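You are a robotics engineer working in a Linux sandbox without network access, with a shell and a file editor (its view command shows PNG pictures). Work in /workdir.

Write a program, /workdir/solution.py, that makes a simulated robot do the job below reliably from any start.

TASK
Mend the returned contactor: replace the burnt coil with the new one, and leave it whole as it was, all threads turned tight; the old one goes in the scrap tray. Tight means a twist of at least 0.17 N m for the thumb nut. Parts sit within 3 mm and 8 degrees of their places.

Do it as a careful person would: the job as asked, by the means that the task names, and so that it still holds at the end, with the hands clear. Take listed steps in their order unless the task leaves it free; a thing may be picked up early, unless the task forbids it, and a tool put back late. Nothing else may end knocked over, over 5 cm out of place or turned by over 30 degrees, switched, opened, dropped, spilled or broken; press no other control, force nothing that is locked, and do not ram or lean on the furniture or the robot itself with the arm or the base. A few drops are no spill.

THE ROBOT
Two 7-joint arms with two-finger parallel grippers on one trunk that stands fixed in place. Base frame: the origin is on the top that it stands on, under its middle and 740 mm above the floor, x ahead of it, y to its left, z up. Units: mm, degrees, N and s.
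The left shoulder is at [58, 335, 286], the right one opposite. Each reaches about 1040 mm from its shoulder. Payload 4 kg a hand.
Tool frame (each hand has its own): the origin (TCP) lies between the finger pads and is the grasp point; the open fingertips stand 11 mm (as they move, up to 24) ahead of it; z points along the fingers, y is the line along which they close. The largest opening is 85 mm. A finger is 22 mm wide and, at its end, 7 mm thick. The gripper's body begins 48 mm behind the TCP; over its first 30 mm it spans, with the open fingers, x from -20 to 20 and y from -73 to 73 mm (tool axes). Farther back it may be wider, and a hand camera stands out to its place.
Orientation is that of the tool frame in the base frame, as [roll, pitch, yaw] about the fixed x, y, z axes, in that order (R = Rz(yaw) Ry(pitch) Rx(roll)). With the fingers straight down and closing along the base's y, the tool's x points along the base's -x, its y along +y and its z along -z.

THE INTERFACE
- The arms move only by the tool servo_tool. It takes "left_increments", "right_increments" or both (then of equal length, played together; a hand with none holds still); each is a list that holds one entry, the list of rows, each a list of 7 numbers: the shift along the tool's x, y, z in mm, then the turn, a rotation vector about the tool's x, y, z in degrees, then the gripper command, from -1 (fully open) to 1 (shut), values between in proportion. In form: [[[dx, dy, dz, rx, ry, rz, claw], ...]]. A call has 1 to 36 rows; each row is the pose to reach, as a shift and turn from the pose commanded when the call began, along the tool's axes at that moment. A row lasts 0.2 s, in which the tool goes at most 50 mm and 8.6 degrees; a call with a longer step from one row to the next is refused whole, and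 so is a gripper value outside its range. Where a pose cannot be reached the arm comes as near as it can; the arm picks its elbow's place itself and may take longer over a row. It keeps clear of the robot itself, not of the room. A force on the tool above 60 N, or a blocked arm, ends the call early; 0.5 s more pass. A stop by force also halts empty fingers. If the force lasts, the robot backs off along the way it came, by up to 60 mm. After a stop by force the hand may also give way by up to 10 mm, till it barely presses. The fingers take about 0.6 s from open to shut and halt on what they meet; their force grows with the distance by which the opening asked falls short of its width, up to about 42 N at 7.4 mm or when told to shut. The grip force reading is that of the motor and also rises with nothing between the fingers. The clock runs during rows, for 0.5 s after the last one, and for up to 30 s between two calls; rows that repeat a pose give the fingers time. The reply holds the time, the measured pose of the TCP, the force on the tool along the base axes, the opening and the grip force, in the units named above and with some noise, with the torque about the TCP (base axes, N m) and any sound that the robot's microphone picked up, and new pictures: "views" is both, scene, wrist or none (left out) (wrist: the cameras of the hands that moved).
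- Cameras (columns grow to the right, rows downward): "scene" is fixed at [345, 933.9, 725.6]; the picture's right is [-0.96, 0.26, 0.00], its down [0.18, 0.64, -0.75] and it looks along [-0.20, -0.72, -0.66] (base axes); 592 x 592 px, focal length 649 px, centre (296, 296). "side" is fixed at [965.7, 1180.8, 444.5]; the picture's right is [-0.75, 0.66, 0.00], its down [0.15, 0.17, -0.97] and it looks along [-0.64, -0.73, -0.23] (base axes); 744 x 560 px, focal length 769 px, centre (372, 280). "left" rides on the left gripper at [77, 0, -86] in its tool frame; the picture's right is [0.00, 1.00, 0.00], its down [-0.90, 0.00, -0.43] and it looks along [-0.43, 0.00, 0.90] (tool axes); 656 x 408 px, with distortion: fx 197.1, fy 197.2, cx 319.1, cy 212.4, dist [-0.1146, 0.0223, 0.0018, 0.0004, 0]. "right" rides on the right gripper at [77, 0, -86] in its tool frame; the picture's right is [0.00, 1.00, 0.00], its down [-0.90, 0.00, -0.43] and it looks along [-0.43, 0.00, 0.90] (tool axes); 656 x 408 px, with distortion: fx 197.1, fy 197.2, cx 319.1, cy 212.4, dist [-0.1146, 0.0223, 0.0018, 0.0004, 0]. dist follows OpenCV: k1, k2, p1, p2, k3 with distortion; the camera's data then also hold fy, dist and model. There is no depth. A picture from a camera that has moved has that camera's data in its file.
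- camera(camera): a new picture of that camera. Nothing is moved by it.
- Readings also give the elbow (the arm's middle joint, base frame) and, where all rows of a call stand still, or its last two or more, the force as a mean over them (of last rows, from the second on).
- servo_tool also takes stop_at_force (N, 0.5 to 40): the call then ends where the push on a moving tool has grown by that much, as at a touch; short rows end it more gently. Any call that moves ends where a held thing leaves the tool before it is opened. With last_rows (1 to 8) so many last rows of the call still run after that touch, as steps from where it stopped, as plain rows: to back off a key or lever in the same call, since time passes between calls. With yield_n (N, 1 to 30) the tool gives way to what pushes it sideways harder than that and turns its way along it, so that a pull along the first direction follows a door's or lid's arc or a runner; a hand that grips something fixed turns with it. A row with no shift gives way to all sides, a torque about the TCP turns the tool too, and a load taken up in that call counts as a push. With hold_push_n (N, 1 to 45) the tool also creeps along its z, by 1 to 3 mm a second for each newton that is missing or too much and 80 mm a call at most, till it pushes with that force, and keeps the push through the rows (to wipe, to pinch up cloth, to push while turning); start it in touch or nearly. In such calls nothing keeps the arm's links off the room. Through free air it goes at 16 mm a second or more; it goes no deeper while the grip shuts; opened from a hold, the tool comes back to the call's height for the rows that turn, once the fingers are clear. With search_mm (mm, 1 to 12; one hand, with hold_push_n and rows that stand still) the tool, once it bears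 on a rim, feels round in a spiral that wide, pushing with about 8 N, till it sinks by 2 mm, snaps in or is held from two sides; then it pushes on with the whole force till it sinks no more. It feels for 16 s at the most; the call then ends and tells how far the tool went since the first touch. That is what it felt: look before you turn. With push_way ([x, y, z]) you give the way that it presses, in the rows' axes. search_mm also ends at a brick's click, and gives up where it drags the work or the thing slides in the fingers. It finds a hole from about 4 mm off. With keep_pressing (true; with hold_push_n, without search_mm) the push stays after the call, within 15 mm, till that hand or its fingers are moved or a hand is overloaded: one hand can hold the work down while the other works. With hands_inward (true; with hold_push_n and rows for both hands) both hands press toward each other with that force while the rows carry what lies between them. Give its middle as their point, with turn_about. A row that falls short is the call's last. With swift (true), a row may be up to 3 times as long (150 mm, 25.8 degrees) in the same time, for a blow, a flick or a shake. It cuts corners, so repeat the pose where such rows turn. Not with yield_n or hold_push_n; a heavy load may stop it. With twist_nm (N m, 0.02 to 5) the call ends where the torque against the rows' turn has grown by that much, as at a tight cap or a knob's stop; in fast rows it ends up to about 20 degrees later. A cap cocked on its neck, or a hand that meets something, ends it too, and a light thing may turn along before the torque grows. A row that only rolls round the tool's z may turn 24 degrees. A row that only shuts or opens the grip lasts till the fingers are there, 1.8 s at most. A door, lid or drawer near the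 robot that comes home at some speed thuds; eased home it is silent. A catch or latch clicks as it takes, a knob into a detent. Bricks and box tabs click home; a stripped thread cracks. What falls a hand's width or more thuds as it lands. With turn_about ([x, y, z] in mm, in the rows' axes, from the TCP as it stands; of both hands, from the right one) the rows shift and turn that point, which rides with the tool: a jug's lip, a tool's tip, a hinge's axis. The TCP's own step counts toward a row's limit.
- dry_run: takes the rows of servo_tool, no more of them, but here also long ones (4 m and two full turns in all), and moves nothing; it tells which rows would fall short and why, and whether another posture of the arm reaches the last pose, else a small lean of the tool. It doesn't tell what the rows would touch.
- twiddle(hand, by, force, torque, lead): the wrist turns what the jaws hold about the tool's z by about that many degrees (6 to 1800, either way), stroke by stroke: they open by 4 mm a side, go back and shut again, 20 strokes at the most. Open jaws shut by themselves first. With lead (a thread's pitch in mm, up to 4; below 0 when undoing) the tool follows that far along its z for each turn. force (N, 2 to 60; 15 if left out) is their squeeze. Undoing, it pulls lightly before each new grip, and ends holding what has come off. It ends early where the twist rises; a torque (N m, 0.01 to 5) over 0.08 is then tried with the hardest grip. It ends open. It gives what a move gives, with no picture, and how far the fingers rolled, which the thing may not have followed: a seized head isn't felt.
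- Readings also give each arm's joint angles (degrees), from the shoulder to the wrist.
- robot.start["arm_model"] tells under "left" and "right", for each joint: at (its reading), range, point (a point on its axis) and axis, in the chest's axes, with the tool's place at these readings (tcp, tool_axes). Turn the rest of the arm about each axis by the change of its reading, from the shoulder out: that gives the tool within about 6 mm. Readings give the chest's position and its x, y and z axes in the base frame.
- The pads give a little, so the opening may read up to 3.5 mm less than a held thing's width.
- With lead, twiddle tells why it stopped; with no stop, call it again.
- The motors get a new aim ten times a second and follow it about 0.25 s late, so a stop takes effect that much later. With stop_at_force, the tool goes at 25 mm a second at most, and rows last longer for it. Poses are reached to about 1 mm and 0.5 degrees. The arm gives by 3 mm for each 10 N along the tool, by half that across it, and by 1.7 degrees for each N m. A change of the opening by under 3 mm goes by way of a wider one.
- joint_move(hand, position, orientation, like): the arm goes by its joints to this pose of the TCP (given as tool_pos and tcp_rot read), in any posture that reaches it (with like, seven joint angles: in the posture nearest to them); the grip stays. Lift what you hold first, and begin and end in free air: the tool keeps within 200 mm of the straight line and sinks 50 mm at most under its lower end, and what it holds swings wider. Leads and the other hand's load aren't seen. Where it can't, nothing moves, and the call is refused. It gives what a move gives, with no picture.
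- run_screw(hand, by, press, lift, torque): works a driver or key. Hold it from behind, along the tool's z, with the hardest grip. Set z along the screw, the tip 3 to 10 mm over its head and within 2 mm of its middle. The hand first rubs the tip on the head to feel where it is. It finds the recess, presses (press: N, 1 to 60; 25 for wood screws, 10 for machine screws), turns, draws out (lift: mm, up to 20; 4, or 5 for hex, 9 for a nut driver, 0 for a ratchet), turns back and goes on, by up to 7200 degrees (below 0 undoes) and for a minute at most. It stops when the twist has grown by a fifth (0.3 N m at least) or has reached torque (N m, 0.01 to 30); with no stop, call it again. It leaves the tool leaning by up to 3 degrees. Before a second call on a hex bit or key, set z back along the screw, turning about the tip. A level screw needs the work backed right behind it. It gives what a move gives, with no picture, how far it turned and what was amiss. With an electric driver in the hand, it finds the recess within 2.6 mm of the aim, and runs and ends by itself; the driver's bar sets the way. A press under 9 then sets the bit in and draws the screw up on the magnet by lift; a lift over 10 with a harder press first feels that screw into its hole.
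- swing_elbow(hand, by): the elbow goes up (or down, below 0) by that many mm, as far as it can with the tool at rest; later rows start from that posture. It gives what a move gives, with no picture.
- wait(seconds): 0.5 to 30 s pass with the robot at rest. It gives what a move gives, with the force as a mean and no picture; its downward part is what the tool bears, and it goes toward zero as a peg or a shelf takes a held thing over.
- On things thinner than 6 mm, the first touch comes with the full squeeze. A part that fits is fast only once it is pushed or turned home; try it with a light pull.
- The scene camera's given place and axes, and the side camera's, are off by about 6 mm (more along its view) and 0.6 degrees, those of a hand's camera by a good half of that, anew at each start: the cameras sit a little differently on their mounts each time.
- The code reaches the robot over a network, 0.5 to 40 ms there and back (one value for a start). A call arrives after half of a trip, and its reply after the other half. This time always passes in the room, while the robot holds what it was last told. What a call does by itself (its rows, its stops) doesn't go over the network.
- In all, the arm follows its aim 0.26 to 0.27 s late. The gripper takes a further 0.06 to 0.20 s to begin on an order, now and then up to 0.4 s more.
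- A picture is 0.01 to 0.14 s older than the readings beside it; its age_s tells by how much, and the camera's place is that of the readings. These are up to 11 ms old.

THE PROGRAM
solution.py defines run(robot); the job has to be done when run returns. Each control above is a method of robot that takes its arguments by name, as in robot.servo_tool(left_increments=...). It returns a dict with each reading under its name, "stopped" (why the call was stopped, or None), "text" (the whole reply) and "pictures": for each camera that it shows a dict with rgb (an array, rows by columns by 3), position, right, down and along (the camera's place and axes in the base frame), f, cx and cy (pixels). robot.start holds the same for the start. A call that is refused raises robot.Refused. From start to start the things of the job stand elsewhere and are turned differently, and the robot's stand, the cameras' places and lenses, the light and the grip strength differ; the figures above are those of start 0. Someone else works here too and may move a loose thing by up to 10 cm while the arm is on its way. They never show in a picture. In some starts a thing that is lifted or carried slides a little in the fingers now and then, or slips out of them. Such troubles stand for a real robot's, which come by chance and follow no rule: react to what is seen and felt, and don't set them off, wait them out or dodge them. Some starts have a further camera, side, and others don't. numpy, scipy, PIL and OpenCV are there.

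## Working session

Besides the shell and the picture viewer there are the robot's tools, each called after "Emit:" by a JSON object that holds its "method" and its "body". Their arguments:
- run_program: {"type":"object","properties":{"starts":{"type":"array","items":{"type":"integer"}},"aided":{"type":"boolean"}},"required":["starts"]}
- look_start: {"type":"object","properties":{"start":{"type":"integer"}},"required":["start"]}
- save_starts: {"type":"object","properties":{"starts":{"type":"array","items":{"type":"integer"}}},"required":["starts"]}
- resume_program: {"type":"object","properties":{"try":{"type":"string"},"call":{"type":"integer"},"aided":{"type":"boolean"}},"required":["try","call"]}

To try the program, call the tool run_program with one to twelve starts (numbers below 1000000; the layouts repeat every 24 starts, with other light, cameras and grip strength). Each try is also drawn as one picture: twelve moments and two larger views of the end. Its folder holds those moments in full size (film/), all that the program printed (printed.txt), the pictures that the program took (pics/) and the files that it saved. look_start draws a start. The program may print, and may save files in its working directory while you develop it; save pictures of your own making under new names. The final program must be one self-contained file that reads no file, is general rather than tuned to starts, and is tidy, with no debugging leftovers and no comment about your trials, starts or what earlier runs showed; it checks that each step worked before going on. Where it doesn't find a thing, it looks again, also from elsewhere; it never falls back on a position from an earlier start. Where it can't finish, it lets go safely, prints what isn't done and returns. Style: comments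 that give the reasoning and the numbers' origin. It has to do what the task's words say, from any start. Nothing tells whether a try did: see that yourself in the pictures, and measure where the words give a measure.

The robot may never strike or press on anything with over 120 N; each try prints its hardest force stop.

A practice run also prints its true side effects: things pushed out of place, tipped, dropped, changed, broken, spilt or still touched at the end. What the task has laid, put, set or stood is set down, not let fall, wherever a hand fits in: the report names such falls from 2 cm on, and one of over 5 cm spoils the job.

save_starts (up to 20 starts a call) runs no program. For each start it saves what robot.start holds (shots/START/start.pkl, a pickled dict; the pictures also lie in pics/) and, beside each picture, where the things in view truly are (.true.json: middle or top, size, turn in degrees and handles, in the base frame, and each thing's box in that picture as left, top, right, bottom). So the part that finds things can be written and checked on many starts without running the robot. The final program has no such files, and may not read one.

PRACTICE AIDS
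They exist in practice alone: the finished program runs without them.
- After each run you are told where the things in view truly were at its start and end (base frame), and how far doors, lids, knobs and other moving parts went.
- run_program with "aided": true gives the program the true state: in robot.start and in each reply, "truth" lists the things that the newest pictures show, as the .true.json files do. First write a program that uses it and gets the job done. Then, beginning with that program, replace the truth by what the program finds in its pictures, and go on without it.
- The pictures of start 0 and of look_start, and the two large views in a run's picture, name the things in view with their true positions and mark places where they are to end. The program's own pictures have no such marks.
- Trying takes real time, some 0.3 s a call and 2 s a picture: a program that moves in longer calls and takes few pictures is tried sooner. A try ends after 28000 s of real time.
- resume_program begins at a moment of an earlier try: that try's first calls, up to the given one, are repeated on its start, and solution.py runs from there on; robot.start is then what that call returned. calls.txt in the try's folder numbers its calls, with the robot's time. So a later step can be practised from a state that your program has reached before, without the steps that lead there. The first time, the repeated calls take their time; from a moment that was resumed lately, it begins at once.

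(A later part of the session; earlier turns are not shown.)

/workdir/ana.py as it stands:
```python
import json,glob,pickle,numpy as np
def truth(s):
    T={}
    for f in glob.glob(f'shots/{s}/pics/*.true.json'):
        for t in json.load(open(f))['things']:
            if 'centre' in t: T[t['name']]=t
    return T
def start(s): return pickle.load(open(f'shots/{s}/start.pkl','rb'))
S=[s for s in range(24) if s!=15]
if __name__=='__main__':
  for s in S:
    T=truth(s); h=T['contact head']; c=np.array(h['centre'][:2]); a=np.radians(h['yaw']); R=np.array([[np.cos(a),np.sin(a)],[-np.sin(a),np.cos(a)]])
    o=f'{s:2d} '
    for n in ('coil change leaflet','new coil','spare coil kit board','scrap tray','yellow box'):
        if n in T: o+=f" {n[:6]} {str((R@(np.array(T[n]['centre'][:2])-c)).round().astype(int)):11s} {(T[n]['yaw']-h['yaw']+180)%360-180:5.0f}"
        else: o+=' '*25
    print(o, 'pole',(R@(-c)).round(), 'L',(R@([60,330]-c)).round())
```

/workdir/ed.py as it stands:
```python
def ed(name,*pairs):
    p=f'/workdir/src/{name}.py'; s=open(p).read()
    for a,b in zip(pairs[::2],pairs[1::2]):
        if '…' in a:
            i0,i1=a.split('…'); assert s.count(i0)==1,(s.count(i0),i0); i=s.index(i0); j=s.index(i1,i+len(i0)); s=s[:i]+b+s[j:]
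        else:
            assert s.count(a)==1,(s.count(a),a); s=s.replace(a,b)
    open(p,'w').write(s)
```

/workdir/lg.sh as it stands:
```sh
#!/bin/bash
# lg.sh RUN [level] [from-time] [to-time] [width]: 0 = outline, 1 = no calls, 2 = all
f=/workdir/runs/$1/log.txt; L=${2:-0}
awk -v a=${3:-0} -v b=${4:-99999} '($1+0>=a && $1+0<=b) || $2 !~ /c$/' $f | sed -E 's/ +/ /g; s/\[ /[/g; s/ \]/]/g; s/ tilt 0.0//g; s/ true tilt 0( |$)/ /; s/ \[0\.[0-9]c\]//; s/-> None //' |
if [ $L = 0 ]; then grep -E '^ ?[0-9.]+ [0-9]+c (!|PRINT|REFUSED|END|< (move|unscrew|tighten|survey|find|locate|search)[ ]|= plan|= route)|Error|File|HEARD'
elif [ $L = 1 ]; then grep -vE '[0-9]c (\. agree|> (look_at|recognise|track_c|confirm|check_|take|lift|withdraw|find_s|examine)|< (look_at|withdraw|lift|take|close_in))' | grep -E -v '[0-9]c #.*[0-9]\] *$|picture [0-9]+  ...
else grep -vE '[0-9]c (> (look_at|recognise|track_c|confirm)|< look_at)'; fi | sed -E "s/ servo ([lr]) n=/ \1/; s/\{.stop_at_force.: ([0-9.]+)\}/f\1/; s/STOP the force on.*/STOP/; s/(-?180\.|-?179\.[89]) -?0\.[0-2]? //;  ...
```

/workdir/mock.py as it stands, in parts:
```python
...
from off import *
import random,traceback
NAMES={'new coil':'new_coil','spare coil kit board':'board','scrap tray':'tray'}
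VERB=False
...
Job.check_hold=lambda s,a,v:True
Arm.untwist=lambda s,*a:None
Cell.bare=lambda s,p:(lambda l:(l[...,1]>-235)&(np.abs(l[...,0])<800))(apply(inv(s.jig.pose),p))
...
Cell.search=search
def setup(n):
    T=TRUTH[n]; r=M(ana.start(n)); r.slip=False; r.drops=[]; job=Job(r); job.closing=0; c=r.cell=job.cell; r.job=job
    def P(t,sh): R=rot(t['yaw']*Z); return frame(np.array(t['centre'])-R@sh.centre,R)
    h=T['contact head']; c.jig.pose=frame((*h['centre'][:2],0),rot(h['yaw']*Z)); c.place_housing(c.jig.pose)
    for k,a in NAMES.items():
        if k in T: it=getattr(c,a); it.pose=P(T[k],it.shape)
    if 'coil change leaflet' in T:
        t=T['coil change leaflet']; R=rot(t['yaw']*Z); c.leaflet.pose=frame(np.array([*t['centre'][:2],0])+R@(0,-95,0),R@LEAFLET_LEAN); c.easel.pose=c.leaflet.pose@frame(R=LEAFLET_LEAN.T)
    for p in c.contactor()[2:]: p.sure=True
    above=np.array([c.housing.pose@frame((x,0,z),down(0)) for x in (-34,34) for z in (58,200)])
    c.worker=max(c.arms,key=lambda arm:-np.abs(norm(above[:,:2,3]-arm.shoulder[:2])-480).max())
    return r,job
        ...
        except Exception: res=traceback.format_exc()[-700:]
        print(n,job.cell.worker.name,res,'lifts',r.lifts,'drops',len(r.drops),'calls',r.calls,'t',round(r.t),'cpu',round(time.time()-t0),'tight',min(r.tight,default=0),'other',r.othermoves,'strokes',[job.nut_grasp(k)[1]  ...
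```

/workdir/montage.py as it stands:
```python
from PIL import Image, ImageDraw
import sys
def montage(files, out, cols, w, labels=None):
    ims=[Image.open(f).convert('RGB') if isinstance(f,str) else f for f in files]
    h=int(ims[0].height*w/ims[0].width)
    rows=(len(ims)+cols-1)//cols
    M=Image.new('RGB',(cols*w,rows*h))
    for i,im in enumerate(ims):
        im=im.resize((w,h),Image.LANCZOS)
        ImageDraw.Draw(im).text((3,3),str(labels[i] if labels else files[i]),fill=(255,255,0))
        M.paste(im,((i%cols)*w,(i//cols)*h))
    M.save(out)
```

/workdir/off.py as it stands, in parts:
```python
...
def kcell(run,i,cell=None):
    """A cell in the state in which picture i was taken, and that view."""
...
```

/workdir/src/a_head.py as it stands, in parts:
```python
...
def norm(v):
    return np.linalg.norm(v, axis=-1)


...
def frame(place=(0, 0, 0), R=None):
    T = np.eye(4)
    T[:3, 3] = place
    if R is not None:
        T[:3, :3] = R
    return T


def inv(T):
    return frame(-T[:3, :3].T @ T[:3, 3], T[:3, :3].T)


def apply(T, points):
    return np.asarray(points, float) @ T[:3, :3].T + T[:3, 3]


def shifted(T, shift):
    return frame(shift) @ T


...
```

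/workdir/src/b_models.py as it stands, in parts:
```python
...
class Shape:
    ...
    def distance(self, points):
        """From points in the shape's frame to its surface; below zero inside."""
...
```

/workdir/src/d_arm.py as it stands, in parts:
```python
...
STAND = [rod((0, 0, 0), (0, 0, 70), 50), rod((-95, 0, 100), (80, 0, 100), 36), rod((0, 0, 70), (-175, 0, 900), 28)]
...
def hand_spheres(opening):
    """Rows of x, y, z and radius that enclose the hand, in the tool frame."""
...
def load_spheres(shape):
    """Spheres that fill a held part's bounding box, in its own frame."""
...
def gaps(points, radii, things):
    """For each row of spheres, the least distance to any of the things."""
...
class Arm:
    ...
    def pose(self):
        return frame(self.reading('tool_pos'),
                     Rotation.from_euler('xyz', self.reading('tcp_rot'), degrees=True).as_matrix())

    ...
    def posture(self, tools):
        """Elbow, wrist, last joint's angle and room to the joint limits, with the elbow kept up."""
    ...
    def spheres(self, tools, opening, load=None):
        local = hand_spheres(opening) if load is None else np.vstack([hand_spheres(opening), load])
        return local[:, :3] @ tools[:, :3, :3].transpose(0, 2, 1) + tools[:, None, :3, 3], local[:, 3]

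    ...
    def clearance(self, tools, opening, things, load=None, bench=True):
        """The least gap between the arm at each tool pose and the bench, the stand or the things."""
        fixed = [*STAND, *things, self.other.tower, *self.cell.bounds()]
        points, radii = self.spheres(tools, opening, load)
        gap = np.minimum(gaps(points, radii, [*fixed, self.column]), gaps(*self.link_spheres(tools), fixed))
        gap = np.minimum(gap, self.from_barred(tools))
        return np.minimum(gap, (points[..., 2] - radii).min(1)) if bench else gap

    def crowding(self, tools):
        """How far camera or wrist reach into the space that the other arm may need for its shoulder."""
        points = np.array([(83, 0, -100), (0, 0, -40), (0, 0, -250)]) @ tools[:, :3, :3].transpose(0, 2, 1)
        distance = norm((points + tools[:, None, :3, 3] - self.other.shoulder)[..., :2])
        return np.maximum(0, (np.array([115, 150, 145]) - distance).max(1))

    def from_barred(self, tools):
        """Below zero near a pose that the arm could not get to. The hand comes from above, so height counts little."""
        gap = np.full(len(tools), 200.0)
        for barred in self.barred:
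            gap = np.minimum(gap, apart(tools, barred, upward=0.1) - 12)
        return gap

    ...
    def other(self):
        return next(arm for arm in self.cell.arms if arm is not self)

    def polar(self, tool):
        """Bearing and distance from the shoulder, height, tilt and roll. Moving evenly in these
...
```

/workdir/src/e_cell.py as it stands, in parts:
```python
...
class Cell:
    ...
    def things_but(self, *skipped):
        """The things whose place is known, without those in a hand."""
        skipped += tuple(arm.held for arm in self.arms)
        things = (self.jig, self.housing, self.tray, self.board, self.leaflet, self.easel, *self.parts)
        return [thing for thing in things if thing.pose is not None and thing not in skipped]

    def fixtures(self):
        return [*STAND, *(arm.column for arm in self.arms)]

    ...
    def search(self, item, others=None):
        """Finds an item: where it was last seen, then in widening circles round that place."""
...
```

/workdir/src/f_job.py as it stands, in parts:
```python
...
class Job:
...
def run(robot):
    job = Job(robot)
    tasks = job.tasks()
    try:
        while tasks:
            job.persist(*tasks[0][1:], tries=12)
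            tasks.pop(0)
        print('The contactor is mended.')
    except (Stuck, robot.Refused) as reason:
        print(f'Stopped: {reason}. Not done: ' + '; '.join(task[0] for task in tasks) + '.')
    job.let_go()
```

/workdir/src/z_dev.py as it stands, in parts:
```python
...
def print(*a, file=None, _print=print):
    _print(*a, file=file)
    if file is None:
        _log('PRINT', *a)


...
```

```bash
cd /workdir; for r in 028_start2 028_start5; do echo == $r; grep -n -B3 "! .*NoWay\|has shifted in" runs/$r/log.txt | grep "SHORT\|check_hold" | grep -v swing | sed -E 's/ +/ /g' | cut -c1-250; ./lg.sh $r 0 0 9999 200 | grep -v "< move\|< locate\|! move\|! close\|< unscrew\|< tighten"; done
```

```text
== 028_start2
1078- 954.2 49c #415 servo l n=4 [-0. -0. 15.1 0.1 -0.1 -0. ] {'stop_at_force': 5} -> [ 59.1 -209.6 147.4] [-180. 0.3 -151.1] F [-0.1 0.1 -1. ] T 0.0 w 22.7 33.1 q [ 3 80 61 63] el4 SHORT 
1091- 958.8 49c #418 servo l n=13 [-137.8 -41.6 77.3 -0.1 0.2 -29.4] -> [ 88.5 -205.8 156.8] [ 179.8 0.1 -145.3] F [ 0.7 -0.1 -0.4] T 0.03 w 22.7 32.9 q [ 4 80 62 61] el5 SHORT 
1168- 996.3 51c #445 servo l n=11 [-0.1 0. 12.2 0. -0. -0. ] {'stop_at_force': 3} -> [ 58.5 -209.8 146. ] [ 179.9 0. -151.2] F [-1.2 -1.5 -0.6] T -0.01 w 23.3 31.0 q [ 1 80 60 62] el5 SHORT 
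1181-1000.9 51c #448 servo l n=13 [-138.8 -42. 76.3 0.1 -0. -29.7] -> [ 88.1 -206.6 160. ] [ 180. 0.1 -145.5] F [-0.3 -0.8 0. ] T -0.01 w 23.3 30.8 q [ 3 80 62 60] el2 SHORT 
1269-1038.8 53c < check_hold -> True thumb nut: c=[ 57.2 -209.8 134.7] yaw 88.4 tilt 12.9 | err [ 0.2 0.2 -0.3] dyaw 142.4 true tilt 14 hold [ 1.5 -0.1 31.9] [11.6 -6. -0.1] [0.5c]
1363-1090.5 55c #505 servo l n=14 [ 0.4 0.3 -30.6 -0.1 0. 41.4] -> [ 55. -209.6 195.3] [-179.9 -0.1 170.7] F [0. 0.4 0.1] T -0.01 w 38.3 0.1 q [-10 76 68 94] el32 SHORT 
 72.5 19c < survey housing: c=[59.8 -174.9 62.] yaw 89.8 | err [-0.2 0.1 0.] dyaw -0.2 [18.0c]
 101.8 21c < find new coil: c=[152.4 -420.5 20.3] yaw 103.4 tilt 17.4 | err [-0.7 -0.2 0.3] dyaw 0.4 true tilt 17 [1.8c]
 206.2 22c = plan(thumb nut, aside, Grasp(left at [-0.2 -0.1 28.6] y=[1. -0.3 0.] z=[0. -0. -1.] w=24.7 o=39)) -> Step(Grasp(left at [-0.2 -0.1 28.6] y=[1. -0.3 0.] z=[0. -0. -1.] w=24.7 o=39) -> [199
 363.7 23c = plan(thumb nut, aside, Grasp(left at [-0.3 -0.3 27.2] y=[0.6 -0.8 -0.] z=[0. 0. -1.] w=24.7 o=39)) -> Step(Grasp(left at [-0.3 -0.3 27.2] y=[0.6 -0.8 -0.] z=[0. 0. -1.] w=24.7 o=39) -> [1
 377.5 23c = plan(head, aside, None) -> Step(Grasp(left at [0. 0. 36.] y=[0. 1. 0.] z=[-0.1 0. -1.] w=56.2 o=78) -> [223. 62.6 0.] yaw -120.6 last=True) head: c=[60. -174.7 79.1] yaw 90.1 | err [0. -0
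 411.0 26c = plan(armature, aside, None) -> Step(Grasp(left at [0. 0. 40.] y=[0. 1. 0.] z=[-0.1 0. -1.] w=45.6 o=68) -> [-60.1 -194.6 0.] yaw 29.9 last=True) armature: c=[60.3 -174. 70.1] yaw 90.1 | e
 473.6 28c < find scrap tray: c=[51.6 156.6 15.] yaw 64.7 | err [0.6 0.6 -0.] dyaw -0.3
 473.6 28c = plan(burnt coil, tray, None) -> Step(Grasp(left at [0. -1.5 33.] y=[0. 1. 0.] z=[-0.1 0. -1.] w=45.0 o=67) -> [47.1 161.3 11.3] yaw 120.1 tilt 24.0 last=True) burnt coil: c=[61.8 -174.7 4
 513.1 30c ! confirm Mishap the burnt coil is not where it was
 537.3 32c = plan(new coil, seat, None) -> Step(Grasp(left at [0. -10.7 29.3] y=[-1. -0. -0.] z=[0. 0.6 -0.8] w=36.0 o=58) -> [219.3 -276.1 0.1] yaw 150.1 last=False) new coil: c=[152.4 -420.5 20.3] y
 576.0 33c = plan(new coil, seat, None) -> Step(Grasp(left at [0. -1.5 33.] y=[0. 1. 0.] z=[-0.1 0. -1.] w=45.0 o=67) -> [60. -174.6 25.] yaw 90.2 last=True) new coil: c=[220.9 -274.3 15.5] yaw 150.4 
 612.6 35c = plan(armature, seat, None) -> Step(Grasp(left at [0. 0. 40.] y=[0. 1. 0.] z=[-0.1 0. -1.] w=45.6 o=68) -> [60.2 -174.4 49.] yaw 89.8 last=True) armature: c=[-60. -194.5 21.1] yaw 29.8 | e
 649.5 37c = plan(head, seat, None) -> Step(Grasp(left at [0. 0. 36.] y=[0. 1. 0.] z=[-0.1 0. -1.] w=56.2 o=78) -> [60.1 -175.2 56.] yaw 89.9 last=True) head: c=[223.6 62.2 23.1] yaw -120.4 | err [-0.
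 698.7 41c = plan(thumb nut, seat, None) -> Step(Grasp(left at [0. 0. 27.5] y=[-0.9 -0.5 0.] z=[0. 0. -1.] w=24.7 o=47) -> [59.6 -141.9 102.] yaw 60.1 last=True) thumb nut: c=[199.6 -175.3 8.6] yaw 90
 715.6 41c ! lift Mishap a part slipped out of the fingers
 715.6 41c ! tighten Mishap a part slipped out of the fingers
 715.6 41c PRINT Trying again: a part slipped out of the fingers.
 766.9 44c < search thumb nut: c=[150.2 -157.9 12.2] yaw 97.0 tilt 90.0 | err [0.2 0.1 0.2] dyaw 179.0 true tilt 90 [1.5c]
 766.9 45c = plan(thumb nut, seat, None) -> Step(Grasp(left at [-1.7 12.6 24.2] y=[1. 0.1 -0.] z=[0.1 -0.7 -0.7] w=24.5 o=46) -> [200.3 -174.8 0.1] yaw -30.3 last=False) thumb nut: c=[150.2 -157.9 12.
 799.7 46c = plan(thumb nut, seat, None) -> Step(Grasp(left at [0. 0. 27.5] y=[0.9 -0.5 0.] z=[0. 0. -1.] w=24.7 o=47) -> [59.6 -141.9 102.] yaw -59.9 last=True) thumb nut: c=[199.8 -175.2 8.6] yaw -3
 933.9 48c = plan(thumb nut, seat, None) -> Step(Grasp(left at [0. 0. 27.5] y=[0.9 0.5 0.] z=[0. 0. -1.] w=24.7 o=47) -> [59.6 -209.4 102.] yaw 89.4 last=True) thumb nut: c=[181.1 -76.1 8.6] yaw 119.3
 955.3 49c ! insert NoWay the left arm fell short of a pose
 955.3 49c ! tighten NoWay the left arm fell short of a pose
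 955.3 49c PRINT Trying again: the left arm fell short of a pose.
 957.4 49c = plan(thumb nut, aside, Grasp(left at [0.1 -0.2 26.] y=[0.9 0.5 0.] z=[0. -0. -1.] w=24.7 o=47)) -> Step(Grasp(left at [0.1 -0.2 26.] y=[0.9 0.5 0.] z=[0. -0. -1.] w=24.7 o=47) -> [200.4 -
 958.8 49c ! set_down NoWay the left arm fell short of a pose
 958.8 49c ! tighten NoWay the left arm fell short of a pose
 958.8 49c PRINT Trying again: the left arm fell short of a pose.
 964.0 49c = plan(thumb nut, aside, Grasp(left at [0.1 -0.2 26.] y=[0.9 0.5 0.] z=[0. -0. -1.] w=24.7 o=47)) -> Step(Grasp(left at [0.1 -0.2 26.] y=[0.9 0.5 0.] z=[0. -0. -1.] w=24.7 o=47) -> [200.4 -
 976.8 50c = plan(thumb nut, seat, None) -> Step(Grasp(left at [0. 0. 27.5] y=[0.9 0.5 0.] z=[0. 0. -1.] w=24.7 o=47) -> [59.3 -209.1 102.] yaw 88.9 last=True) thumb nut: c=[199.8 -179.5 8.5] yaw 118.
 997.4 51c ! insert NoWay the left arm fell short of a pose
 997.4 51c ! tighten NoWay the left arm fell short of a pose
 997.4 51c PRINT Trying again: the left arm fell short of a pose.
 999.5 51c = plan(thumb nut, aside, Grasp(left at [-0.3 0.6 27.7] y=[0.9 0.5 -0.] z=[-0. -0. -1.] w=24.7 o=47)) -> Step(Grasp(left at [-0.3 0.6 27.7] y=[0.9 0.5 -0.] z=[-0. -0. -1.] w=24.7 o=47) -> [2
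1000.9 51c ! set_down NoWay the left arm fell short of a pose
1000.9 51c ! tighten NoWay the left arm fell short of a pose
1000.9 51c PRINT Trying again: the left arm fell short of a pose.
1002.9 51c = plan(thumb nut, aside, Grasp(left at [-0.3 0.6 27.7] y=[0.9 0.5 -0.] z=[-0. -0. -1.] w=24.7 o=47)) -> Step(Grasp(left at [-0.3 0.6 27.7] y=[0.9 0.5 -0.] z=[-0. -0. -1.] w=24.7 o=47) -> [2
1015.6 52c = plan(thumb nut, seat, None) -> Step(Grasp(left at [0. 0. 27.5] y=[0.9 -0.5 0.] z=[0. 0. -1.] w=24.7 o=47) -> [59.4 -209.2 102.] yaw 88.9 last=True) thumb nut: c=[200.5 -178.4 8.5] yaw 118
1038.8 53c ! insert Mishap the thumb nut has shifted in the fingers
1038.8 53c ! tighten Mishap the thumb nut has shifted in the fingers
1038.8 53c PRINT Trying again: the thumb nut has shifted in the fingers.
1041.3 53c = plan(thumb nut, aside, Grasp(left at [2.7 5.1 31.4] y=[0.9 -0.5 0.] z=[-0.1 -0.2 -1.] w=24.7 o=47)) -> Step(Grasp(left at [2.7 5.1 31.4] y=[0.9 -0.5 0.] z=[-0.1 -0.2 -1.] w=24.7 o=47) -> 
1053.2 54c = plan(thumb nut, seat, None) -> Step(Grasp(left at [0. 0. 27.5] y=[0.9 0.5 0.] z=[0. 0. -1.] w=24.7 o=47) -> [59.4 -209.2 102.] yaw 88.9 last=True) thumb nut: c=[202.6 -98.5 8.6] yaw 118.4
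1091.3 55c ! tighten NoWay the left arm fell short of a pose
1091.3 55c PRINT Trying again: the left arm fell short of a pose.
1251.8 56c PRINT The contactor is mended.
1256.7 56c END
== 028_start5
191- 216.8 23c #74 servo l n=12 [ 0.7 0.2 59.9 -0. -0.1 0. ] {'stop_at_force': 5} -> [ 62.5 -210.9 189.1] [180. -0.2 167.9] F [ 0.7 -0.4 0.4] T 0.0 w 39.4 0.0 q [-19 76 68 93] el54 SHORT 
224- 235.8 24c #87 servo l n=3 [ 0. 0. 0. 0. 0. 42.] -> [ 60. -209.6 129.6] [-179.9 -0.1 14.8] F [ 0.9 -1.2 -0.3] T -0.03 w 39.4 0.2 q [ 33 82 62 -86] el88 SHORT 
960- 857.2 48c #401 servo l n=7 [ -0.5 0.2 -30.9 0. 0.2 -17.7] -> [ 59.1 -210.1 193.4] [-179.8 -0.1 165.7] F [-0.9 0. -0.2] T 0.0 w 38.6 0.0 q [ -8 76 67 100] el27 SHORT 
983- 881.2 48c #411 servo l n=13 [ 0.2 0.2 60.2 -0.1 -0.1 0. ] {'stop_at_force': 5} -> [ 58.4 -210.2 138.2] [-179.7 -0.2 17.9] F [ 0.3 1.1 -0.2] T 0.0 w 38.6 0.1 q [ 37 82 64 -87] el97 SHORT 
 67.2 19c < survey housing: c=[59.8 -174.9 62.] yaw 89.9 | err [-0.2 0.1 -0.] dyaw -0.1 [18.4c]
 81.7 21c < find new coil: c=[209.2 -443.9 15.5] yaw 89.3 | err [0.2 0.1 -0.5] dyaw -0.7 [1.9c]
 197.5 23c = plan(thumb nut, aside, Grasp(left at [-0.4 -0.5 26.2] y=[1. -0.3 0.] z=[0. -0. -1.] w=24.7 o=39)) -> Step(Grasp(left at [-0.4 -0.5 26.2] y=[1. -0.3 0.] z=[0. -0. -1.] w=24.7 o=39) -> [200
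 218.1 23c ! unscrew NoWay the left arm fell short of a pose
 218.1 23c PRINT Trying again: the left arm fell short of a pose.
 237.5 24c ! unscrew NoWay the left arm fell short of a pose
 237.5 24c PRINT Trying again: the left arm fell short of a pose.
 376.4 25c = plan(thumb nut, aside, Grasp(left at [-0.2 -0.1 27.4] y=[0.6 -0.8 0.] z=[0. 0. -1.] w=24.7 o=39)) -> Step(Grasp(left at [-0.2 -0.1 27.4] y=[0.6 -0.8 0.] z=[0. 0. -1.] w=24.7 o=39) -> [201
 390.7 26c = plan(head, aside, None) -> Step(Grasp(left at [0. 0. 36.] y=[0. 1. 0.] z=[-0.1 0. -1.] w=56.2 o=78) -> [218.7 -298. 0.] yaw 89.2 last=True) head: c=[60. -175.3 79.1] yaw 89.9 | err [0. -0
 420.2 28c = plan(armature, aside, None) -> Step(Grasp(left at [0. 0. 40.] y=[0. 1. 0.] z=[-0.1 0. -1.] w=45.6 o=68) -> [-60.1 -174.9 0.] yaw 30.0 last=True) armature: c=[59.7 -174.8 70.1] yaw 90.1 | 
 462.2 29c < find scrap tray: c=[133.4 86.1 15.] yaw 96.7 | err [-0.6 0.1 -0.] dyaw -0.3
 462.2 29c = plan(burnt coil, tray, None) -> Step(Grasp(left at [0. -1.5 33.] y=[0. 1. 0.] z=[-0.1 0. -1.] w=45.0 o=67) -> [134.1 87.4 4.] yaw -29.8 last=True) burnt coil: c=[61.1 -175.2 40.5] yaw 90.
 495.5 35c = plan(new coil, seat, None) -> Step(Grasp(left at [2.9 -1.5 31.9] y=[-0. -1. -0.] z=[-0.3 0. -1.] w=45.0 o=67) -> [-38.9 123.8 0.1] yaw -150.1 last=False) new coil: c=[209.2 -443.9 15.5] y
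 518.8 36c = route([-42.3 123.1 88.1] yaw -150.2 tilt 164.9, 900) -> 4 legs [1.6c]
 542.0 37c = plan(new coil, seat, None) -> Step(Grasp(left at [0. -1.5 33.] y=[0. 1. 0.] z=[-0.1 0. -1.] w=45.0 o=67) -> [59.9 -175.3 25.] yaw 89.8 last=True) new coil: c=[-41.2 123.7 15.5] yaw -149.4
 581.1 39c = plan(armature, seat, None) -> Step(Grasp(left at [0. 0. 40.] y=[0. 1. 0.] z=[-0.1 0. -1.] w=45.6 o=68) -> [59.5 -174.5 49.] yaw 90.0 last=True) armature: c=[-60.3 -175.1 21.1] yaw 30.5 | 
 613.1 41c = plan(head, seat, None) -> Step(Grasp(left at [0. 0. 36.] y=[0. 1. 0.] z=[-0.1 0. -1.] w=56.2 o=78) -> [59.6 -174.3 56.] yaw 89.9 last=True) head: c=[219.3 -297.1 23.1] yaw 89.3 | err [0.3
 653.0 44c = plan(thumb nut, seat, None) -> Step(Grasp(left at [0. 0. 27.5] y=[1. -0. 0.] z=[0. 0. -1.] w=24.7 o=47) -> [59.4 -141.3 102.] yaw 90.7 last=True) thumb nut: c=[201. -174.1 8.5] yaw 119.9 
 810.0 47c = plan(thumb nut, seat, None) -> Step(Grasp(left at [0. 0. 27.5] y=[0.9 -0.5 0.] z=[0. 0. -1.] w=24.7 o=47) -> [59.9 -209.5 102.] yaw 90.1 last=True) thumb nut: c=[201.1 -77.7 8.5] yaw 119.
 858.1 48c ! tighten NoWay the left arm fell short of a pose
 858.1 48c PRINT Trying again: the left arm fell short of a pose.
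 882.6 48c ! tighten NoWay the left arm fell short of a pose
 882.6 48c PRINT Trying again: the left arm fell short of a pose.
1330.9 50c PRINT The contactor is mended.
1336.3 50c END
```

```bash
cd /workdir; cat > t23.py <<'E'
from off import *
import re
names=['shoulder','upper','fore','wrist','cam','column','owncol','stand0','stand1','pole']
for run in sorted(glob.glob('runs/02[5-9]_*')+glob.glob('runs/03*')):
    run=run[5:]
    try: L=open(f'runs/{run}/log.txt').read().splitlines()
    except: continue
    pic=0; cell=None
    for ln in L:
        m=re.search(r'picture (\d+) ',ln)
        if m: pic=int(m[1])
        m=re.search(r'#(\d+) (servo|joint) ([lr]) .*-> \[([^\]]*)\] \[([^\]]*)\] F .* w ([\d.]+) ',ln)
        if not m: continue
        if 'last' not in globals() or last.get('run')!=run: last={'run':run}
        P=np.array(m[4].split(),float); E=np.array(m[5].split(),float); T=frame(P,Rotation.from_euler('xyz',E,degrees=True).as_matrix()); last[m[3]]=(T,pic)
        if 'SHORT' not in ln: continue
        cell,v=kcell(run,pic,cell); arm=cell.arms[m[3]=='r']; o=arm.other; k=o.name[0]
        moved=k in last and norm(last[k][0][:3,3]-o.pose[:3,3])>5
        links=o.links(last[k][0]) if moved else o.links()
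        pts,rad=arm.spheres(T[None],float(m[6])); th=links+[o.column,arm.column]+STAND
        G=np.array([t.shape.distance(apply(inv(t.pose),pts[0]))-rad for t in th]); i,j=np.unravel_index(G.argmin(),G.shape)
        print(run,m[1],m[3],P.round(),E.round(),'w',m[6],'| other',o.polar(last[k][0] if moved else o.pose)[:2].round(),'m'*bool(moved),'|',names[i],round(G.min(),1),hand_spheres(float(m[6]))[j].round(),'room',arm.posture(T[None])[3].round(),'q',re.search(r'q \[([^\]]*)\]',ln)[1])
E
python3 t23.py
```

```text
025_start2 74 l [  57. -208.  188.] [-180.   -0.  168.] w 38.7 | other [-75. 490.] m | column 9.8 [  0. -45. -78.  21.] room [46.] q -19  77  67  93
025_start2 77 l [  56. -208.  189.] [-180.   -0.  168.] w 38.7 | other [-75. 490.] m | column 10.1 [  0. -45. -78.  21.] room [46.] q  -3  77  66 101
025_start5 70 l [  58. -209.  188.] [-180.    0.  168.] w 39.2 | other [-75. 489.]  | column 9.3 [  0. -45. -78.  21.] room [46.] q -16  77  67  94
025_start5 73 l [  57. -209.  193.] [-180.    0.  168.] w 39.2 | other [-75. 489.]  | column 9.7 [  0. -45. -78.  21.] room [45.] q -16  76  68  94
025_start5 258 l [ 180. -295.   44.] [180.  -7. -90.] w 78.6 | other [-165.  271.]  | column 11.1 [  0.  54. -55.  19.] room [40.] q 26 71 52 30
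025_start5 298 l [ 178. -293.   70.] [180.  -7. 150.] w 55.8 | other [-150.  270.]  | shoulder 2.1 [  65.  -25. -152.   25.] room [21.] q -12  50  73 130
025_start5 302 l [ 187. -293.   78.] [179.  -6. 169.] w 55.8 | other [-150.  270.]  | shoulder -5.6 [  65.  -25. -152.   25.] room [22.] q  -8  52  73 113
027_start10 15 l [431. 587. 378.] [-179.   -0.   -1.] w 85.2 | other [ 47. 370.]  | owncol 365.3 [  0.  55. -39.  17.] room [22.] q -94  69 103  71
027_start10 18 l [434. 589. 378.] [-179.   -0.   -1.] w 85.2 | other [ 47. 370.]  | owncol 368.3 [  0.  55. -39.  17.] room [22.] q -85  69 107  76
027_start10 21 l [273. 624. 381.] [-179.   -0.   15.] w 85.2 | other [ 47. 370.]  | owncol 277.5 [  0.  55. -39.  17.] room [26.] q -87  85  94  71
027_start10 24 l [274. 625. 382.] [-178.   -1.   15.] w 85.2 | other [ 47. 370.]  | owncol 279.1 [  0.  55. -39.  17.] room [26.] q -83  85  95  74
027_start10 27 l [273. 626. 382.] [-178.   -1.   16.] w 85.2 | other [ 47. 370.]  | owncol 279.3 [  0.  55. -39.  17.] room [26.] q -86  85  94  71
027_start10 31 l [275. 627. 382.] [-178.   -1.   16.] w 85.2 | other [ 81. 513.] m | owncol 281.5 [  0.  55. -39.  17.] room [26.] q -87  85  94  70
027_start10 34 l [277. 628. 381.] [-178.   -1.   17.] w 85.2 | other [ 81. 513.] m | owncol 284.0 [  0.  55. -39.  17.] room [27.] q -91  85  92  66
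027_start10 37 l [277. 629. 382.] [-178.   -1.   19.] w 85.2 | other [ 81. 513.] m | owncol 286.4 [  0.  55. -39.  17.] room [27.] q -92  85  92  63
027_start10 40 l [275. 631. 384.] [-177.   -1.   20.] w 85.2 | other [ 81. 513.] m | owncol 286.7 [  0.  55. -39.  17.] room [27.] q -91  85  91  63
027_start10 43 l [274. 632. 384.] [-177.   -2.   20.] w 85.2 | other [ 81. 513.] m | owncol 287.5 [  0.  55. -39.  17.] room [27.] q -89  85  92  64
027_start10 47 l [272. 633. 384.] [-177.   -2.   21.] w 85.2 | other [ 81. 513.]  | owncol 287.4 [  0.  55. -39.  17.] room [27.] q -89  86  91  64
027_start10 50 l [270. 635. 384.] [-177.   -2.   21.] w 85.2 | other [ 81. 513.]  | owncol 288.2 [  0.  55. -39.  17.] room [27.] q -90  85  91  62
027_start10 53 l [269. 637. 384.] [-177.   -2.   22.] w 85.2 | other [ 81. 513.]  | owncol 288.7 [  0.  55. -39.  17.] room [28.] q -91  85  90  61
027_start10 56 l [265. 639. 385.] [-176.   -2.   22.] w 85.2 | other [ 81. 513.]  | owncol 288.0 [  0.  55. -39.  17.] room [28.] q -89  86  90  62
027_start10 59 l [268. 640. 385.] [-176.   -2.   23.] w 85.2 | other [ 81. 513.]  | owncol 290.7 [-45.   0. -96.  25.] room [28.] q -89  86  90  61
027_start10 61 r [142. 182. 331.] [-180.   -0.  -55.] w 85.0 | other [ 56. 373.] m | fore 81.1 [   0.    0. -310.   47.] room [24.] q   11   64   88 -132
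027_start10 63 l [270. 640. 386.] [-176.   -2.   23.] w 85.2 | other [ 81. 518.] m | owncol 292.6 [-45.   0. -96.  25.] room [28.] q -89  85  90  61
027_start10 66 l [270. 640. 386.] [-176.   -2.   23.] w 85.2 | other [ 81. 518.] m | owncol 292.6 [-45.   0. -96.  25.] room [28.] q -89  85  90  61
027_start10 69 l [269. 642. 387.] [-176.   -3.   24.] w 85.2 | other [ 81. 518.] m | owncol 292.1 [-45.   0. -96.  25.] room [28.] q -89  85  90  60
027_start10 72 l [268. 643. 388.] [-176.   -3.   24.] w 85.2 | other [ 81. 518.] m | owncol 292.8 [-45.   0. -96.  25.] room [28.] q -89  85  90  60
027_start10 75 l [268. 645. 389.] [-176.   -3.   25.] w 85.2 | other [ 81. 518.] m | owncol 293.4 [-45.   0. -96.  25.] room [29.] q -88  85  90  60
027_start10 80 l [268. 646. 389.] [-176.   -3.   26.] w 85.2 | other [ 81. 513.]  | owncol 294.2 [-45.   0. -96.  25.] room [29.] q -88  85  90  59
027_start10 83 l [272. 646. 389.] [-176.   -3.   26.] w 85.2 | other [ 81. 513.]  | owncol 295.9 [-45.   0. -96.  25.] room [28.] q -92  85  89  56
027_start10 86 l [271. 646. 390.] [-175.   -4.   28.] w 85.2 | other [ 81. 513.]  | owncol 295.4 [-45.   0. -96.  25.] room [29.] q -89  85  89  56
027_start10 89 l [269. 648. 390.] [-175.   -4.   28.] w 85.2 | other [ 81. 513.]  | owncol 294.9 [-45.   0. -96.  25.] room [29.] q -89  85  89  56
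027_start10 92 l [270. 650. 391.] [-175.   -4.   28.] w 85.2 | other [ 81. 513.]  | owncol 296.8 [-45.   0. -96.  25.] room [29.] q -89  85  89  56
027_start10 96 l [268. 650. 391.] [-175.   -4.   30.] w 85.2 | other [ 81. 511.]  | owncol 294.5 [-45.   0. -96.  25.] room [29.] q -85  85  90  57
027_start10 99 l [270. 650. 392.] [-175.   -4.   30.] w 85.2 | other [ 81. 511.]  | owncol 296.4 [-45.   0. -96.  25.] room [29.] q -92  84  88  52
027_start10 102 l [273. 651. 393.] [-175.   -5.   31.] w 85.2 | other [ 81. 511.]  | owncol 298.1 [-45.   0. -96.  25.] room [29.] q -91  84  88  51
027_start18 264 r [157. 241. 218.] [179.   1.  22.] w 45.6 | other [ 60. 381.]  | shoulder 18.2 [  0. -45. -78.  21.] room [31.] q  19  62  79 -50
027_start2 78 l [  60. -209.  157.] [180.  -0. 169.] w 39.2 | other [-90. 489.]  | column 7.7 [  0. -45. -78.  21.] room [50.] q -20  79  63  91
027_start5 298 r [ -6. 170.  90.] [-180.    0.  -42.] w 85.2 | other [161. 177.]  | upper 22.6 [   0.    0. -279.   47.] room [29.] q  -54   91   61 -176
027_start5 321 r [-25. 134. 261.] [-180.  -15. -150.] w 67.1 | other [161. 177.]  | upper 30.1 [  65.   25. -152.   25.] room [32.] q -24  77  79 112
027_start5 323 r [-25. 134. 262.] [-180.  -15. -150.] w 67.3 | other [161. 177.]  | upper 29.8 [  65.   25. -152.   25.] room [31.] q  -8  78  80 118
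027_start5 325 r [-25. 134. 261.] [-180.  -15. -150.] w 67.3 | other [161. 177.]  | upper 29.9 [  65.   25. -152.   25.] room [31.] q  -8  78  80 118
027_start5 327 r [-25. 134. 261.] [-180.  -15. -150.] w 67.3 | other [161. 177.]  | upper 29.9 [  65.   25. -152.   25.] room [31.] q  -8  78  80 118
027_start5 329 r [-25. 134. 261.] [-180.  -15. -150.] w 67.3 | other [161. 177.]  | upper 29.9 [  65.   25. -152.   25.] room [31.] q  -8  78  80 118
027_start5 333 r [-25. 134. 261.] [-180.  -15. -150.] w 67.3 | other [161. 177.]  | upper 29.9 [  65.   25. -152.   25.] room [31.] q  -8  78  80 118
027_start5 335 r [-25. 134. 261.] [-180.  -15. -150.] w 67.3 | other [161. 177.]  | upper 29.9 [  65.   25. -152.   25.] room [31.] q  -8  78  80 118
027_start5 337 r [-25. 134. 261.] [-180.  -15. -150.] w 67.3 | other [161. 177.]  | upper 29.9 [  65.   25. -152.   25.] room [31.] q  -8  78  80 118
027_start5 339 r [-25. 134. 261.] [-180.  -15. -150.] w 67.3 | other [161. 177.]  | upper 29.9 [  65.   25. -152.   25.] room [31.] q  -8  78  80 118
027_start5 341 r [-25. 134. 261.] [-180.  -15. -150.] w 67.3 | other [161. 177.]  | upper 29.9 [  65.   25. -152.   25.] room [31.] q  -8  78  80 118
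027_start5 345 r [-25. 134. 261.] [-180.  -15. -150.] w 67.3 | other [161. 177.]  | upper 29.9 [  65.   25. -152.   25.] room [31.] q  -8  78  80 118
027_start5 347 r [-25. 134. 261.] [-180.  -15. -150.] w 67.3 | other [161. 177.]  | upper 29.9 [  65.   25. -152.   25.] room [31.] q  -8  78  80 118
027_start5 349 r [-25. 134. 261.] [-180.  -15. -150.] w 67.3 | other [161. 177.]  | upper 29.9 [  65.   25. -152.   25.] room [31.] q  -8  78  80 118
027_start5 351 r [-25. 134. 261.] [-180.  -15. -150.] w 67.3 | other [161. 177.]  | upper 29.9 [  65.   25. -152.   25.] room [31.] q  -8  78  80 118
027_start5 353 r [-25. 134. 261.] [-180.  -15. -150.] w 67.3 | other [161. 177.]  | upper 29.9 [  65.   25. -152.   25.] room [31.] q  -8  78  80 118
027_start5 357 r [-25. 134. 261.] [-180.  -15. -150.] w 67.3 | other [161. 177.]  | upper 29.9 [  65.   25. -152.   25.] room [31.] q  -8  78  80 118
027_start5 359 r [-25. 134. 261.] [-180.  -15. -150.] w 67.3 | other [161. 177.]  | upper 29.9 [  65.   25. -152.   25.] room [31.] q  -8  78  80 118
027_start5 361 r [-25. 134. 261.] [-180.  -15. -150.] w 67.3 | other [161. 177.]  | upper 29.9 [  65.   25. -152.   25.] room [31.] q  -8  78  80 118
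027_start5 363 r [-25. 134. 261.] [-180.  -15. -150.] w 67.3 | other [161. 177.]  | upper 29.9 [  65.   25. -152.   25.] room [31.] q  -8  78  80 118
027_start5 365 r [-25. 134. 261.] [-180.  -15. -150.] w 67.3 | other [161. 177.]  | upper 29.9 [  65.   25. -152.   25.] room [31.] q  -8  78  80 118
027_start5 369 r [-25. 134. 261.] [-180.  -15. -150.] w 67.3 | other [161. 177.]  | upper 29.9 [  65.   25. -152.   25.] room [31.] q  -8  78  80 118
027_start5 371 r [-25. 134. 261.] [-180.  -15. -150.] w 67.3 | other [161. 177.]  | upper 29.9 [  65.   25. -152.   25.] room [31.] q  -8  78  80 118
027_start5 373 r [-25. 134. 261.] [-180.  -15. -150.] w 67.3 | other [161. 177.]  | upper 29.9 [  65.   25. -152.   25.] room [31.] q  -8  78  80 118
027_start5 375 r [-25. 134. 261.] [-180.  -15. -150.] w 67.3 | other [161. 177.]  | upper 29.9 [  65.   25. -152.   25.] room [31.] q  -8  78  80 118
027_start5 377 r [-25. 134. 261.] [-180.  -15. -150.] w 67.3 | other [161. 177.]  | upper 29.9 [  65.   25. -152.   25.] room [31.] q  -8  78  80 118
027_start5 381 r [-25. 134. 261.] [-180.  -15. -150.] w 67.3 | other [161. 177.]  | upper 29.9 [  65.   25. -152.   25.] room [31.] q  -8  78  80 118
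027_start5 383 r [-25. 134. 261.] [-180.  -15. -150.] w 67.3 | other [161. 177.]  | upper 29.9 [  65.   25. -152.   25.] room [31.] q  -8  78  80 118
027_start5 385 r [-25. 134. 261.] [-180.  -15. -150.] w 67.3 | other [161. 177.]  | upper 29.9 [  65.   25. -152.   25.] room [31.] q  -8  78  80 118
027_start5 387 r [-25. 134. 261.] [-180.  -15. -150.] w 67.3 | other [161. 177.]  | upper 29.9 [  65.   25. -152.   25.] room [31.] q  -8  78  80 118
027_start5 389 r [-25. 134. 261.] [-180.  -15. -150.] w 67.3 | other [161. 177.]  | upper 29.9 [  65.   25. -152.   25.] room [31.] q  -8  78  80 118
027_start5 393 r [-25. 134. 261.] [-180.  -15. -150.] w 67.3 | other [161. 177.]  | upper 29.9 [  65.   25. -152.   25.] room [31.] q  -8  78  80 118
027_start5 395 r [-25. 134. 261.] [-180.  -15. -150.] w 67.3 | other [161. 177.]  | upper 29.9 [  65.   25. -152.   25.] room [31.] q  -8  78  80 118
027_start5 397 r [-25. 134. 261.] [-180.  -15. -150.] w 67.3 | other [161. 177.]  | upper 29.9 [  65.   25. -152.   25.] room [31.] q  -8  78  80 118
027_start5 399 r [-25. 134. 261.] [-180.  -15. -150.] w 67.3 | other [161. 177.]  | upper 29.9 [  65.   25. -152.   25.] room [31.] q  -8  78  80 118
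027_start5 401 r [-25. 134. 261.] [-180.  -15. -150.] w 67.3 | other [161. 177.]  | upper 29.9 [  65.   25. -152.   25.] room [31.] q  -8  78  80 118
028_start12 324 l [ -22. -196.  220.] [ 180.    0. -160.] w 85.3 | other [ 12. 373.]  | shoulder 27.4 [  0. -56. -55.  19.] room [41.] q -152   75   73   76
028_start2 415 l [  59. -210.  147.] [-180.    0. -151.] w 22.7 | other [-90. 490.]  | shoulder -3.2 [  65.  -25. -152.   25.] room [51.] q  3 80 61 63
028_start2 418 l [  88. -206.  157.] [ 180.    0. -145.] w 22.7 | other [-90. 490.]  | column -6.0 [  65.  -25. -152.   25.] room [50.] q  4 80 62 61
028_start2 445 l [  58. -210.  146.] [ 180.    0. -151.] w 23.3 | other [-90. 490.]  | shoulder -3.4 [  65.  -25. -152.   25.] room [52.] q  1 80 60 62
028_start2 448 l [  88. -207.  160.] [ 180.    0. -146.] w 23.3 | other [-90. 490.]  | column -6.1 [  65.  -25. -152.   25.] room [50.] q  3 80 62 60
028_start2 466 l [ 125. -226.  166.] [180.   0. 155.] w 23.3 | other [-90. 490.]  | shoulder 7.1 [  0. -45. -78.  21.] room [45.] q -13  73  66 115
028_start2 505 l [  55. -210.  195.] [-180.   -0.  171.] w 38.3 | other [-75. 492.]  | column 8.2 [  0. -45. -78.  21.] room [45.] q -10  76  68  94
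028_start2 508 l [  55. -210.  195.] [-180.   -0.  171.] w 38.3 | other [-75. 492.]  | column 8.1 [  0. -45. -78.  21.] room [45.] q -10  76  68  94
028_start21 212 r [181. 330.  91.] [-177.   -2.   63.] w 67.1 | other [ 15. 380.] m | column 13.5 [  0. -50. -55.  19.] room [21.] q  -2  51  67 -16
028_start21 214 r [181. 330.  92.] [-177.   -2.   63.] w 67.1 | other [ 15. 380.] m | column 13.3 [  0. -50. -55.  19.] room [21.] q  -2  51  67 -16
028_start21 215 r [181. 330.  92.] [-177.   -2.   63.] w 67.1 | other [ 15. 380.] m | column 13.3 [  0. -50. -55.  19.] room [21.] q  -2  51  67 -16
028_start21 217 r [181. 330. 112.] [-177.   -2.   63.] w 67.1 | other [ 15. 380.] m | column 13.5 [  0. -50. -55.  19.] room [20.] q 81 52 92 12
028_start21 226 r [176. 304.  50.] [180.  -7. 109.] w 67.1 | other [164. 490.]  | column 4.7 [  65.  -25. -152.   25.] room [37.] q -12  67  52  26
028_start5 74 l [  62. -211.  189.] [180.  -0. 168.] w 39.4 | other [-90. 490.]  | column 6.5 [  0. -45. -78.  21.] room [45.] q -19  76  68  93
028_start5 87 l [  60. -210.  130.] [-180.   -0.   15.] w 39.4 | other [-90. 490.]  | column 8.8 [  0.  45. -78.  21.] room [54.] q  33  82  62 -86
028_start5 90 l [  60. -210.  140.] [-180.   -0.   15.] w 39.4 | other [-90. 490.]  | column 8.5 [  0.  45. -78.  21.] room [52.] q    7   81   60 -101
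028_start5 384 l [ 115. -221.  165.] [180.  -0. 153.] w 24.9 | other [-90. 490.]  | column 8.1 [  0. -45. -78.  21.] room [45.] q  -9  75  65 119
028_start5 401 l [  59. -210.  193.] [-180.   -0.  166.] w 38.6 | other [-75. 490.]  | column 8.6 [  0. -45. -78.  21.] room [45.] q  -8  76  67 100
028_start5 411 l [  58. -210.  138.] [-180.   -0.   18.] w 38.6 | other [-90. 490.]  | column 8.7 [  0.  45. -78.  21.] room [52.] q  37  82  64 -87
```

```bash
cd /workdir; python3 - <<'E'
from ed import ed
ed('d_arm', '''        gap = np.minimum(gap, self.from_barred(tools))
''', '''        # The servo keeps the gripper's body a centimetre farther from the other arm than it must.
        palm = np.array([(0, side * (42 + opening / 10), -70) for side in (1, -1)]) @ tools[:, :3, :3].transpose(0, 2, 1)
        gap = np.min([gap, gaps(palm + tools[:, None, :3, 3], 31, [self.other.tower]), self.from_barred(tools)], axis=0)
''', '''        return np.maximum(0, (np.array([115, 150, 145]) - distance).max(1))
''', '''        return np.maximum(0, np.array([135, 150, 145]) - distance) @ (0.6, 0.5, 0.5)
''')
s=open('mock.py').read()
if 'Job.nudge' not in s:
    s=s.replace("def setup(n):", '''_nudge=Job.nudge
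def nudge(s,part):
    k=len(s.planner.nudged); _nudge(s,part)
    if len(s.planner.nudged)>k:
        _,way,top=s.planner.nudged[-1]; s.cell.robot.drops.append(f'nudge {part.name} {way} {top}'); s.cell.robot.nudges+=1
        P=shifted(part.pose,35*way); L=load_spheres(part.shape)
        if gaps(apply(P,L[:,:3])[None],L[:,3],s.cell.things_but(part)+s.cell.fixtures())[0]>-1: part.pose=P
Job.nudge=nudge
def setup(n):''').replace("r.drops=[];","r.drops=[]; r.nudges=0;").replace("tries=5","tries=12").replace("'calls',r.calls,","'nudges',r.nudges,").replace("'tight',min(r.tight,default=0),","'tight',min(r.tight,default=[0])[0],")
    s=s.replace("Arm.untwist=lambda","Arm.untwist=lambda").replace("import random,traceback","import random,traceback,builtins\ndef print(*a,**k):\n    if VERB or not str(a[0]).startswith('Trying'): builtins.print(*a,**k)\n    else: TR.append(a[0][14:])\nTR=[]")
    s=s.replace("if res=='ok' else '',flush=True)","if res=='ok' else '',{t:TR.count(t) for t in TR if 'slipped' not in t},flush=True); TR.clear()")
    open('mock.py','w').write(s)
E
grep -n "^from off\|exec(compile" mock.py off.py | head -3; python3 - <<'E'
s=open('/workdir/mock.py').read()
if 'off.print' not in s:
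    s=s.replace("TR=[]","TR=[]\nimport off; off.print=print",1); open('/workdir/mock.py','w').write(s)
E
(OMP_NUM_THREADS=1 python3 mock.py 0,2,4,5,9,12,14,18,20,21 > m1.txt 2>&1 &) ; OMP_NUM_THREADS=1 timeout 500 python3 mock.py 0,2,4,5,9,12,14,18,20,21 0.25 1 > m2.txt 2>&1; cat m1.txt m2.txt | cut -c1-330
```

```text
mock.py:2:from off import *
off.py:2:for f in ('a_head','b_models','c_vision','d_arm','e_cell','f_job'): exec(compile(open(f'/workdir/src/{f}.py').read(),f'/workdir/src/{f}.py','exec'))
0 right ok lifts 12 drops 0 nudges 0 t 673 cpu 12 tight 3.4 other 40 strokes [120.0, 216.0] {}
2 left ok lifts 11 drops 0 nudges 0 t 731 cpu 10 tight -19.3 other 22 strokes [216.0, 36.0] {}
4 right ok lifts 11 drops 0 nudges 0 t 589 cpu 6 tight -3.0 other 13 strokes [216.0, 168.0] {}
5 left ok lifts 12 drops 0 nudges 0 t 759 cpu 12 tight -19.2 other 22 strokes [216.0, 36.0] {}
9 left ok lifts 10 drops 0 nudges 0 t 560 cpu 4 tight 43.0 other 2 strokes [216.0, 216.0] {}
12 left ok lifts 10 drops 0 nudges 0 t 553 cpu 3 tight 85.4 other 1 strokes [216.0, 216.0] {}
14 right ok lifts 11 drops 0 nudges 0 t 610 cpu 10 tight 3.6 other 25 strokes [120.0, 216.0] {}
18 right ok lifts 12 drops 0 nudges 0 t 668 cpu 19 tight 6.9 other 24 strokes [120.0, 216.0] {}
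20 left ok lifts 11 drops 0 nudges 0 t 590 cpu 5 tight 37.8 other 14 strokes [216.0, 216.0] {}
21 right ok lifts 11 drops 0 nudges 0 t 605 cpu 6 tight -3.0 other 26 strokes [216.0, 168.0] {}
0 right ok lifts 15 drops 3 nudges 1 t 814 cpu 18 tight 3.4 other 41 strokes [120.0, 216.0] {'there is no way to move the armature.': 1}
2 left ok lifts 12 drops 1 nudges 0 t 803 cpu 11 tight -19.3 other 32 strokes [216.0, 36.0] {}
4 right ok lifts 20 drops 7 nudges 0 t 948 cpu 18 tight -3.0 other 83 strokes [216.0, 168.0] {}
5 left ok lifts 15 drops 3 nudges 0 t 878 cpu 17 tight -19.2 other 44 strokes [216.0, 36.0] {}
9 left ok lifts 13 drops 2 nudges 0 t 669 cpu 13 tight 25.5 other 16 strokes [216.0, 216.0] {}
12 left ok lifts 18 drops 4 nudges 0 t 777 cpu 10 tight 74.2 other 1 strokes [216.0, 216.0] {}
14 right ok lifts 17 drops 3 nudges 0 t 777 cpu 22 tight 3.6 other 30 strokes [120.0, 216.0] {}
18 right ok lifts 17 drops 4 nudges 0 t 873 cpu 39 tight 6.9 other 74 strokes [120.0, 216.0] {}
20 left ok lifts 11 drops 0 nudges 0 t 590 cpu 5 tight 37.8 other 14 strokes [216.0, 216.0] {}
21 right ok lifts 18 drops 5 nudges 0 t 816 cpu 23 tight -3.0 other 31 strokes [216.0, 168.0] {}
```

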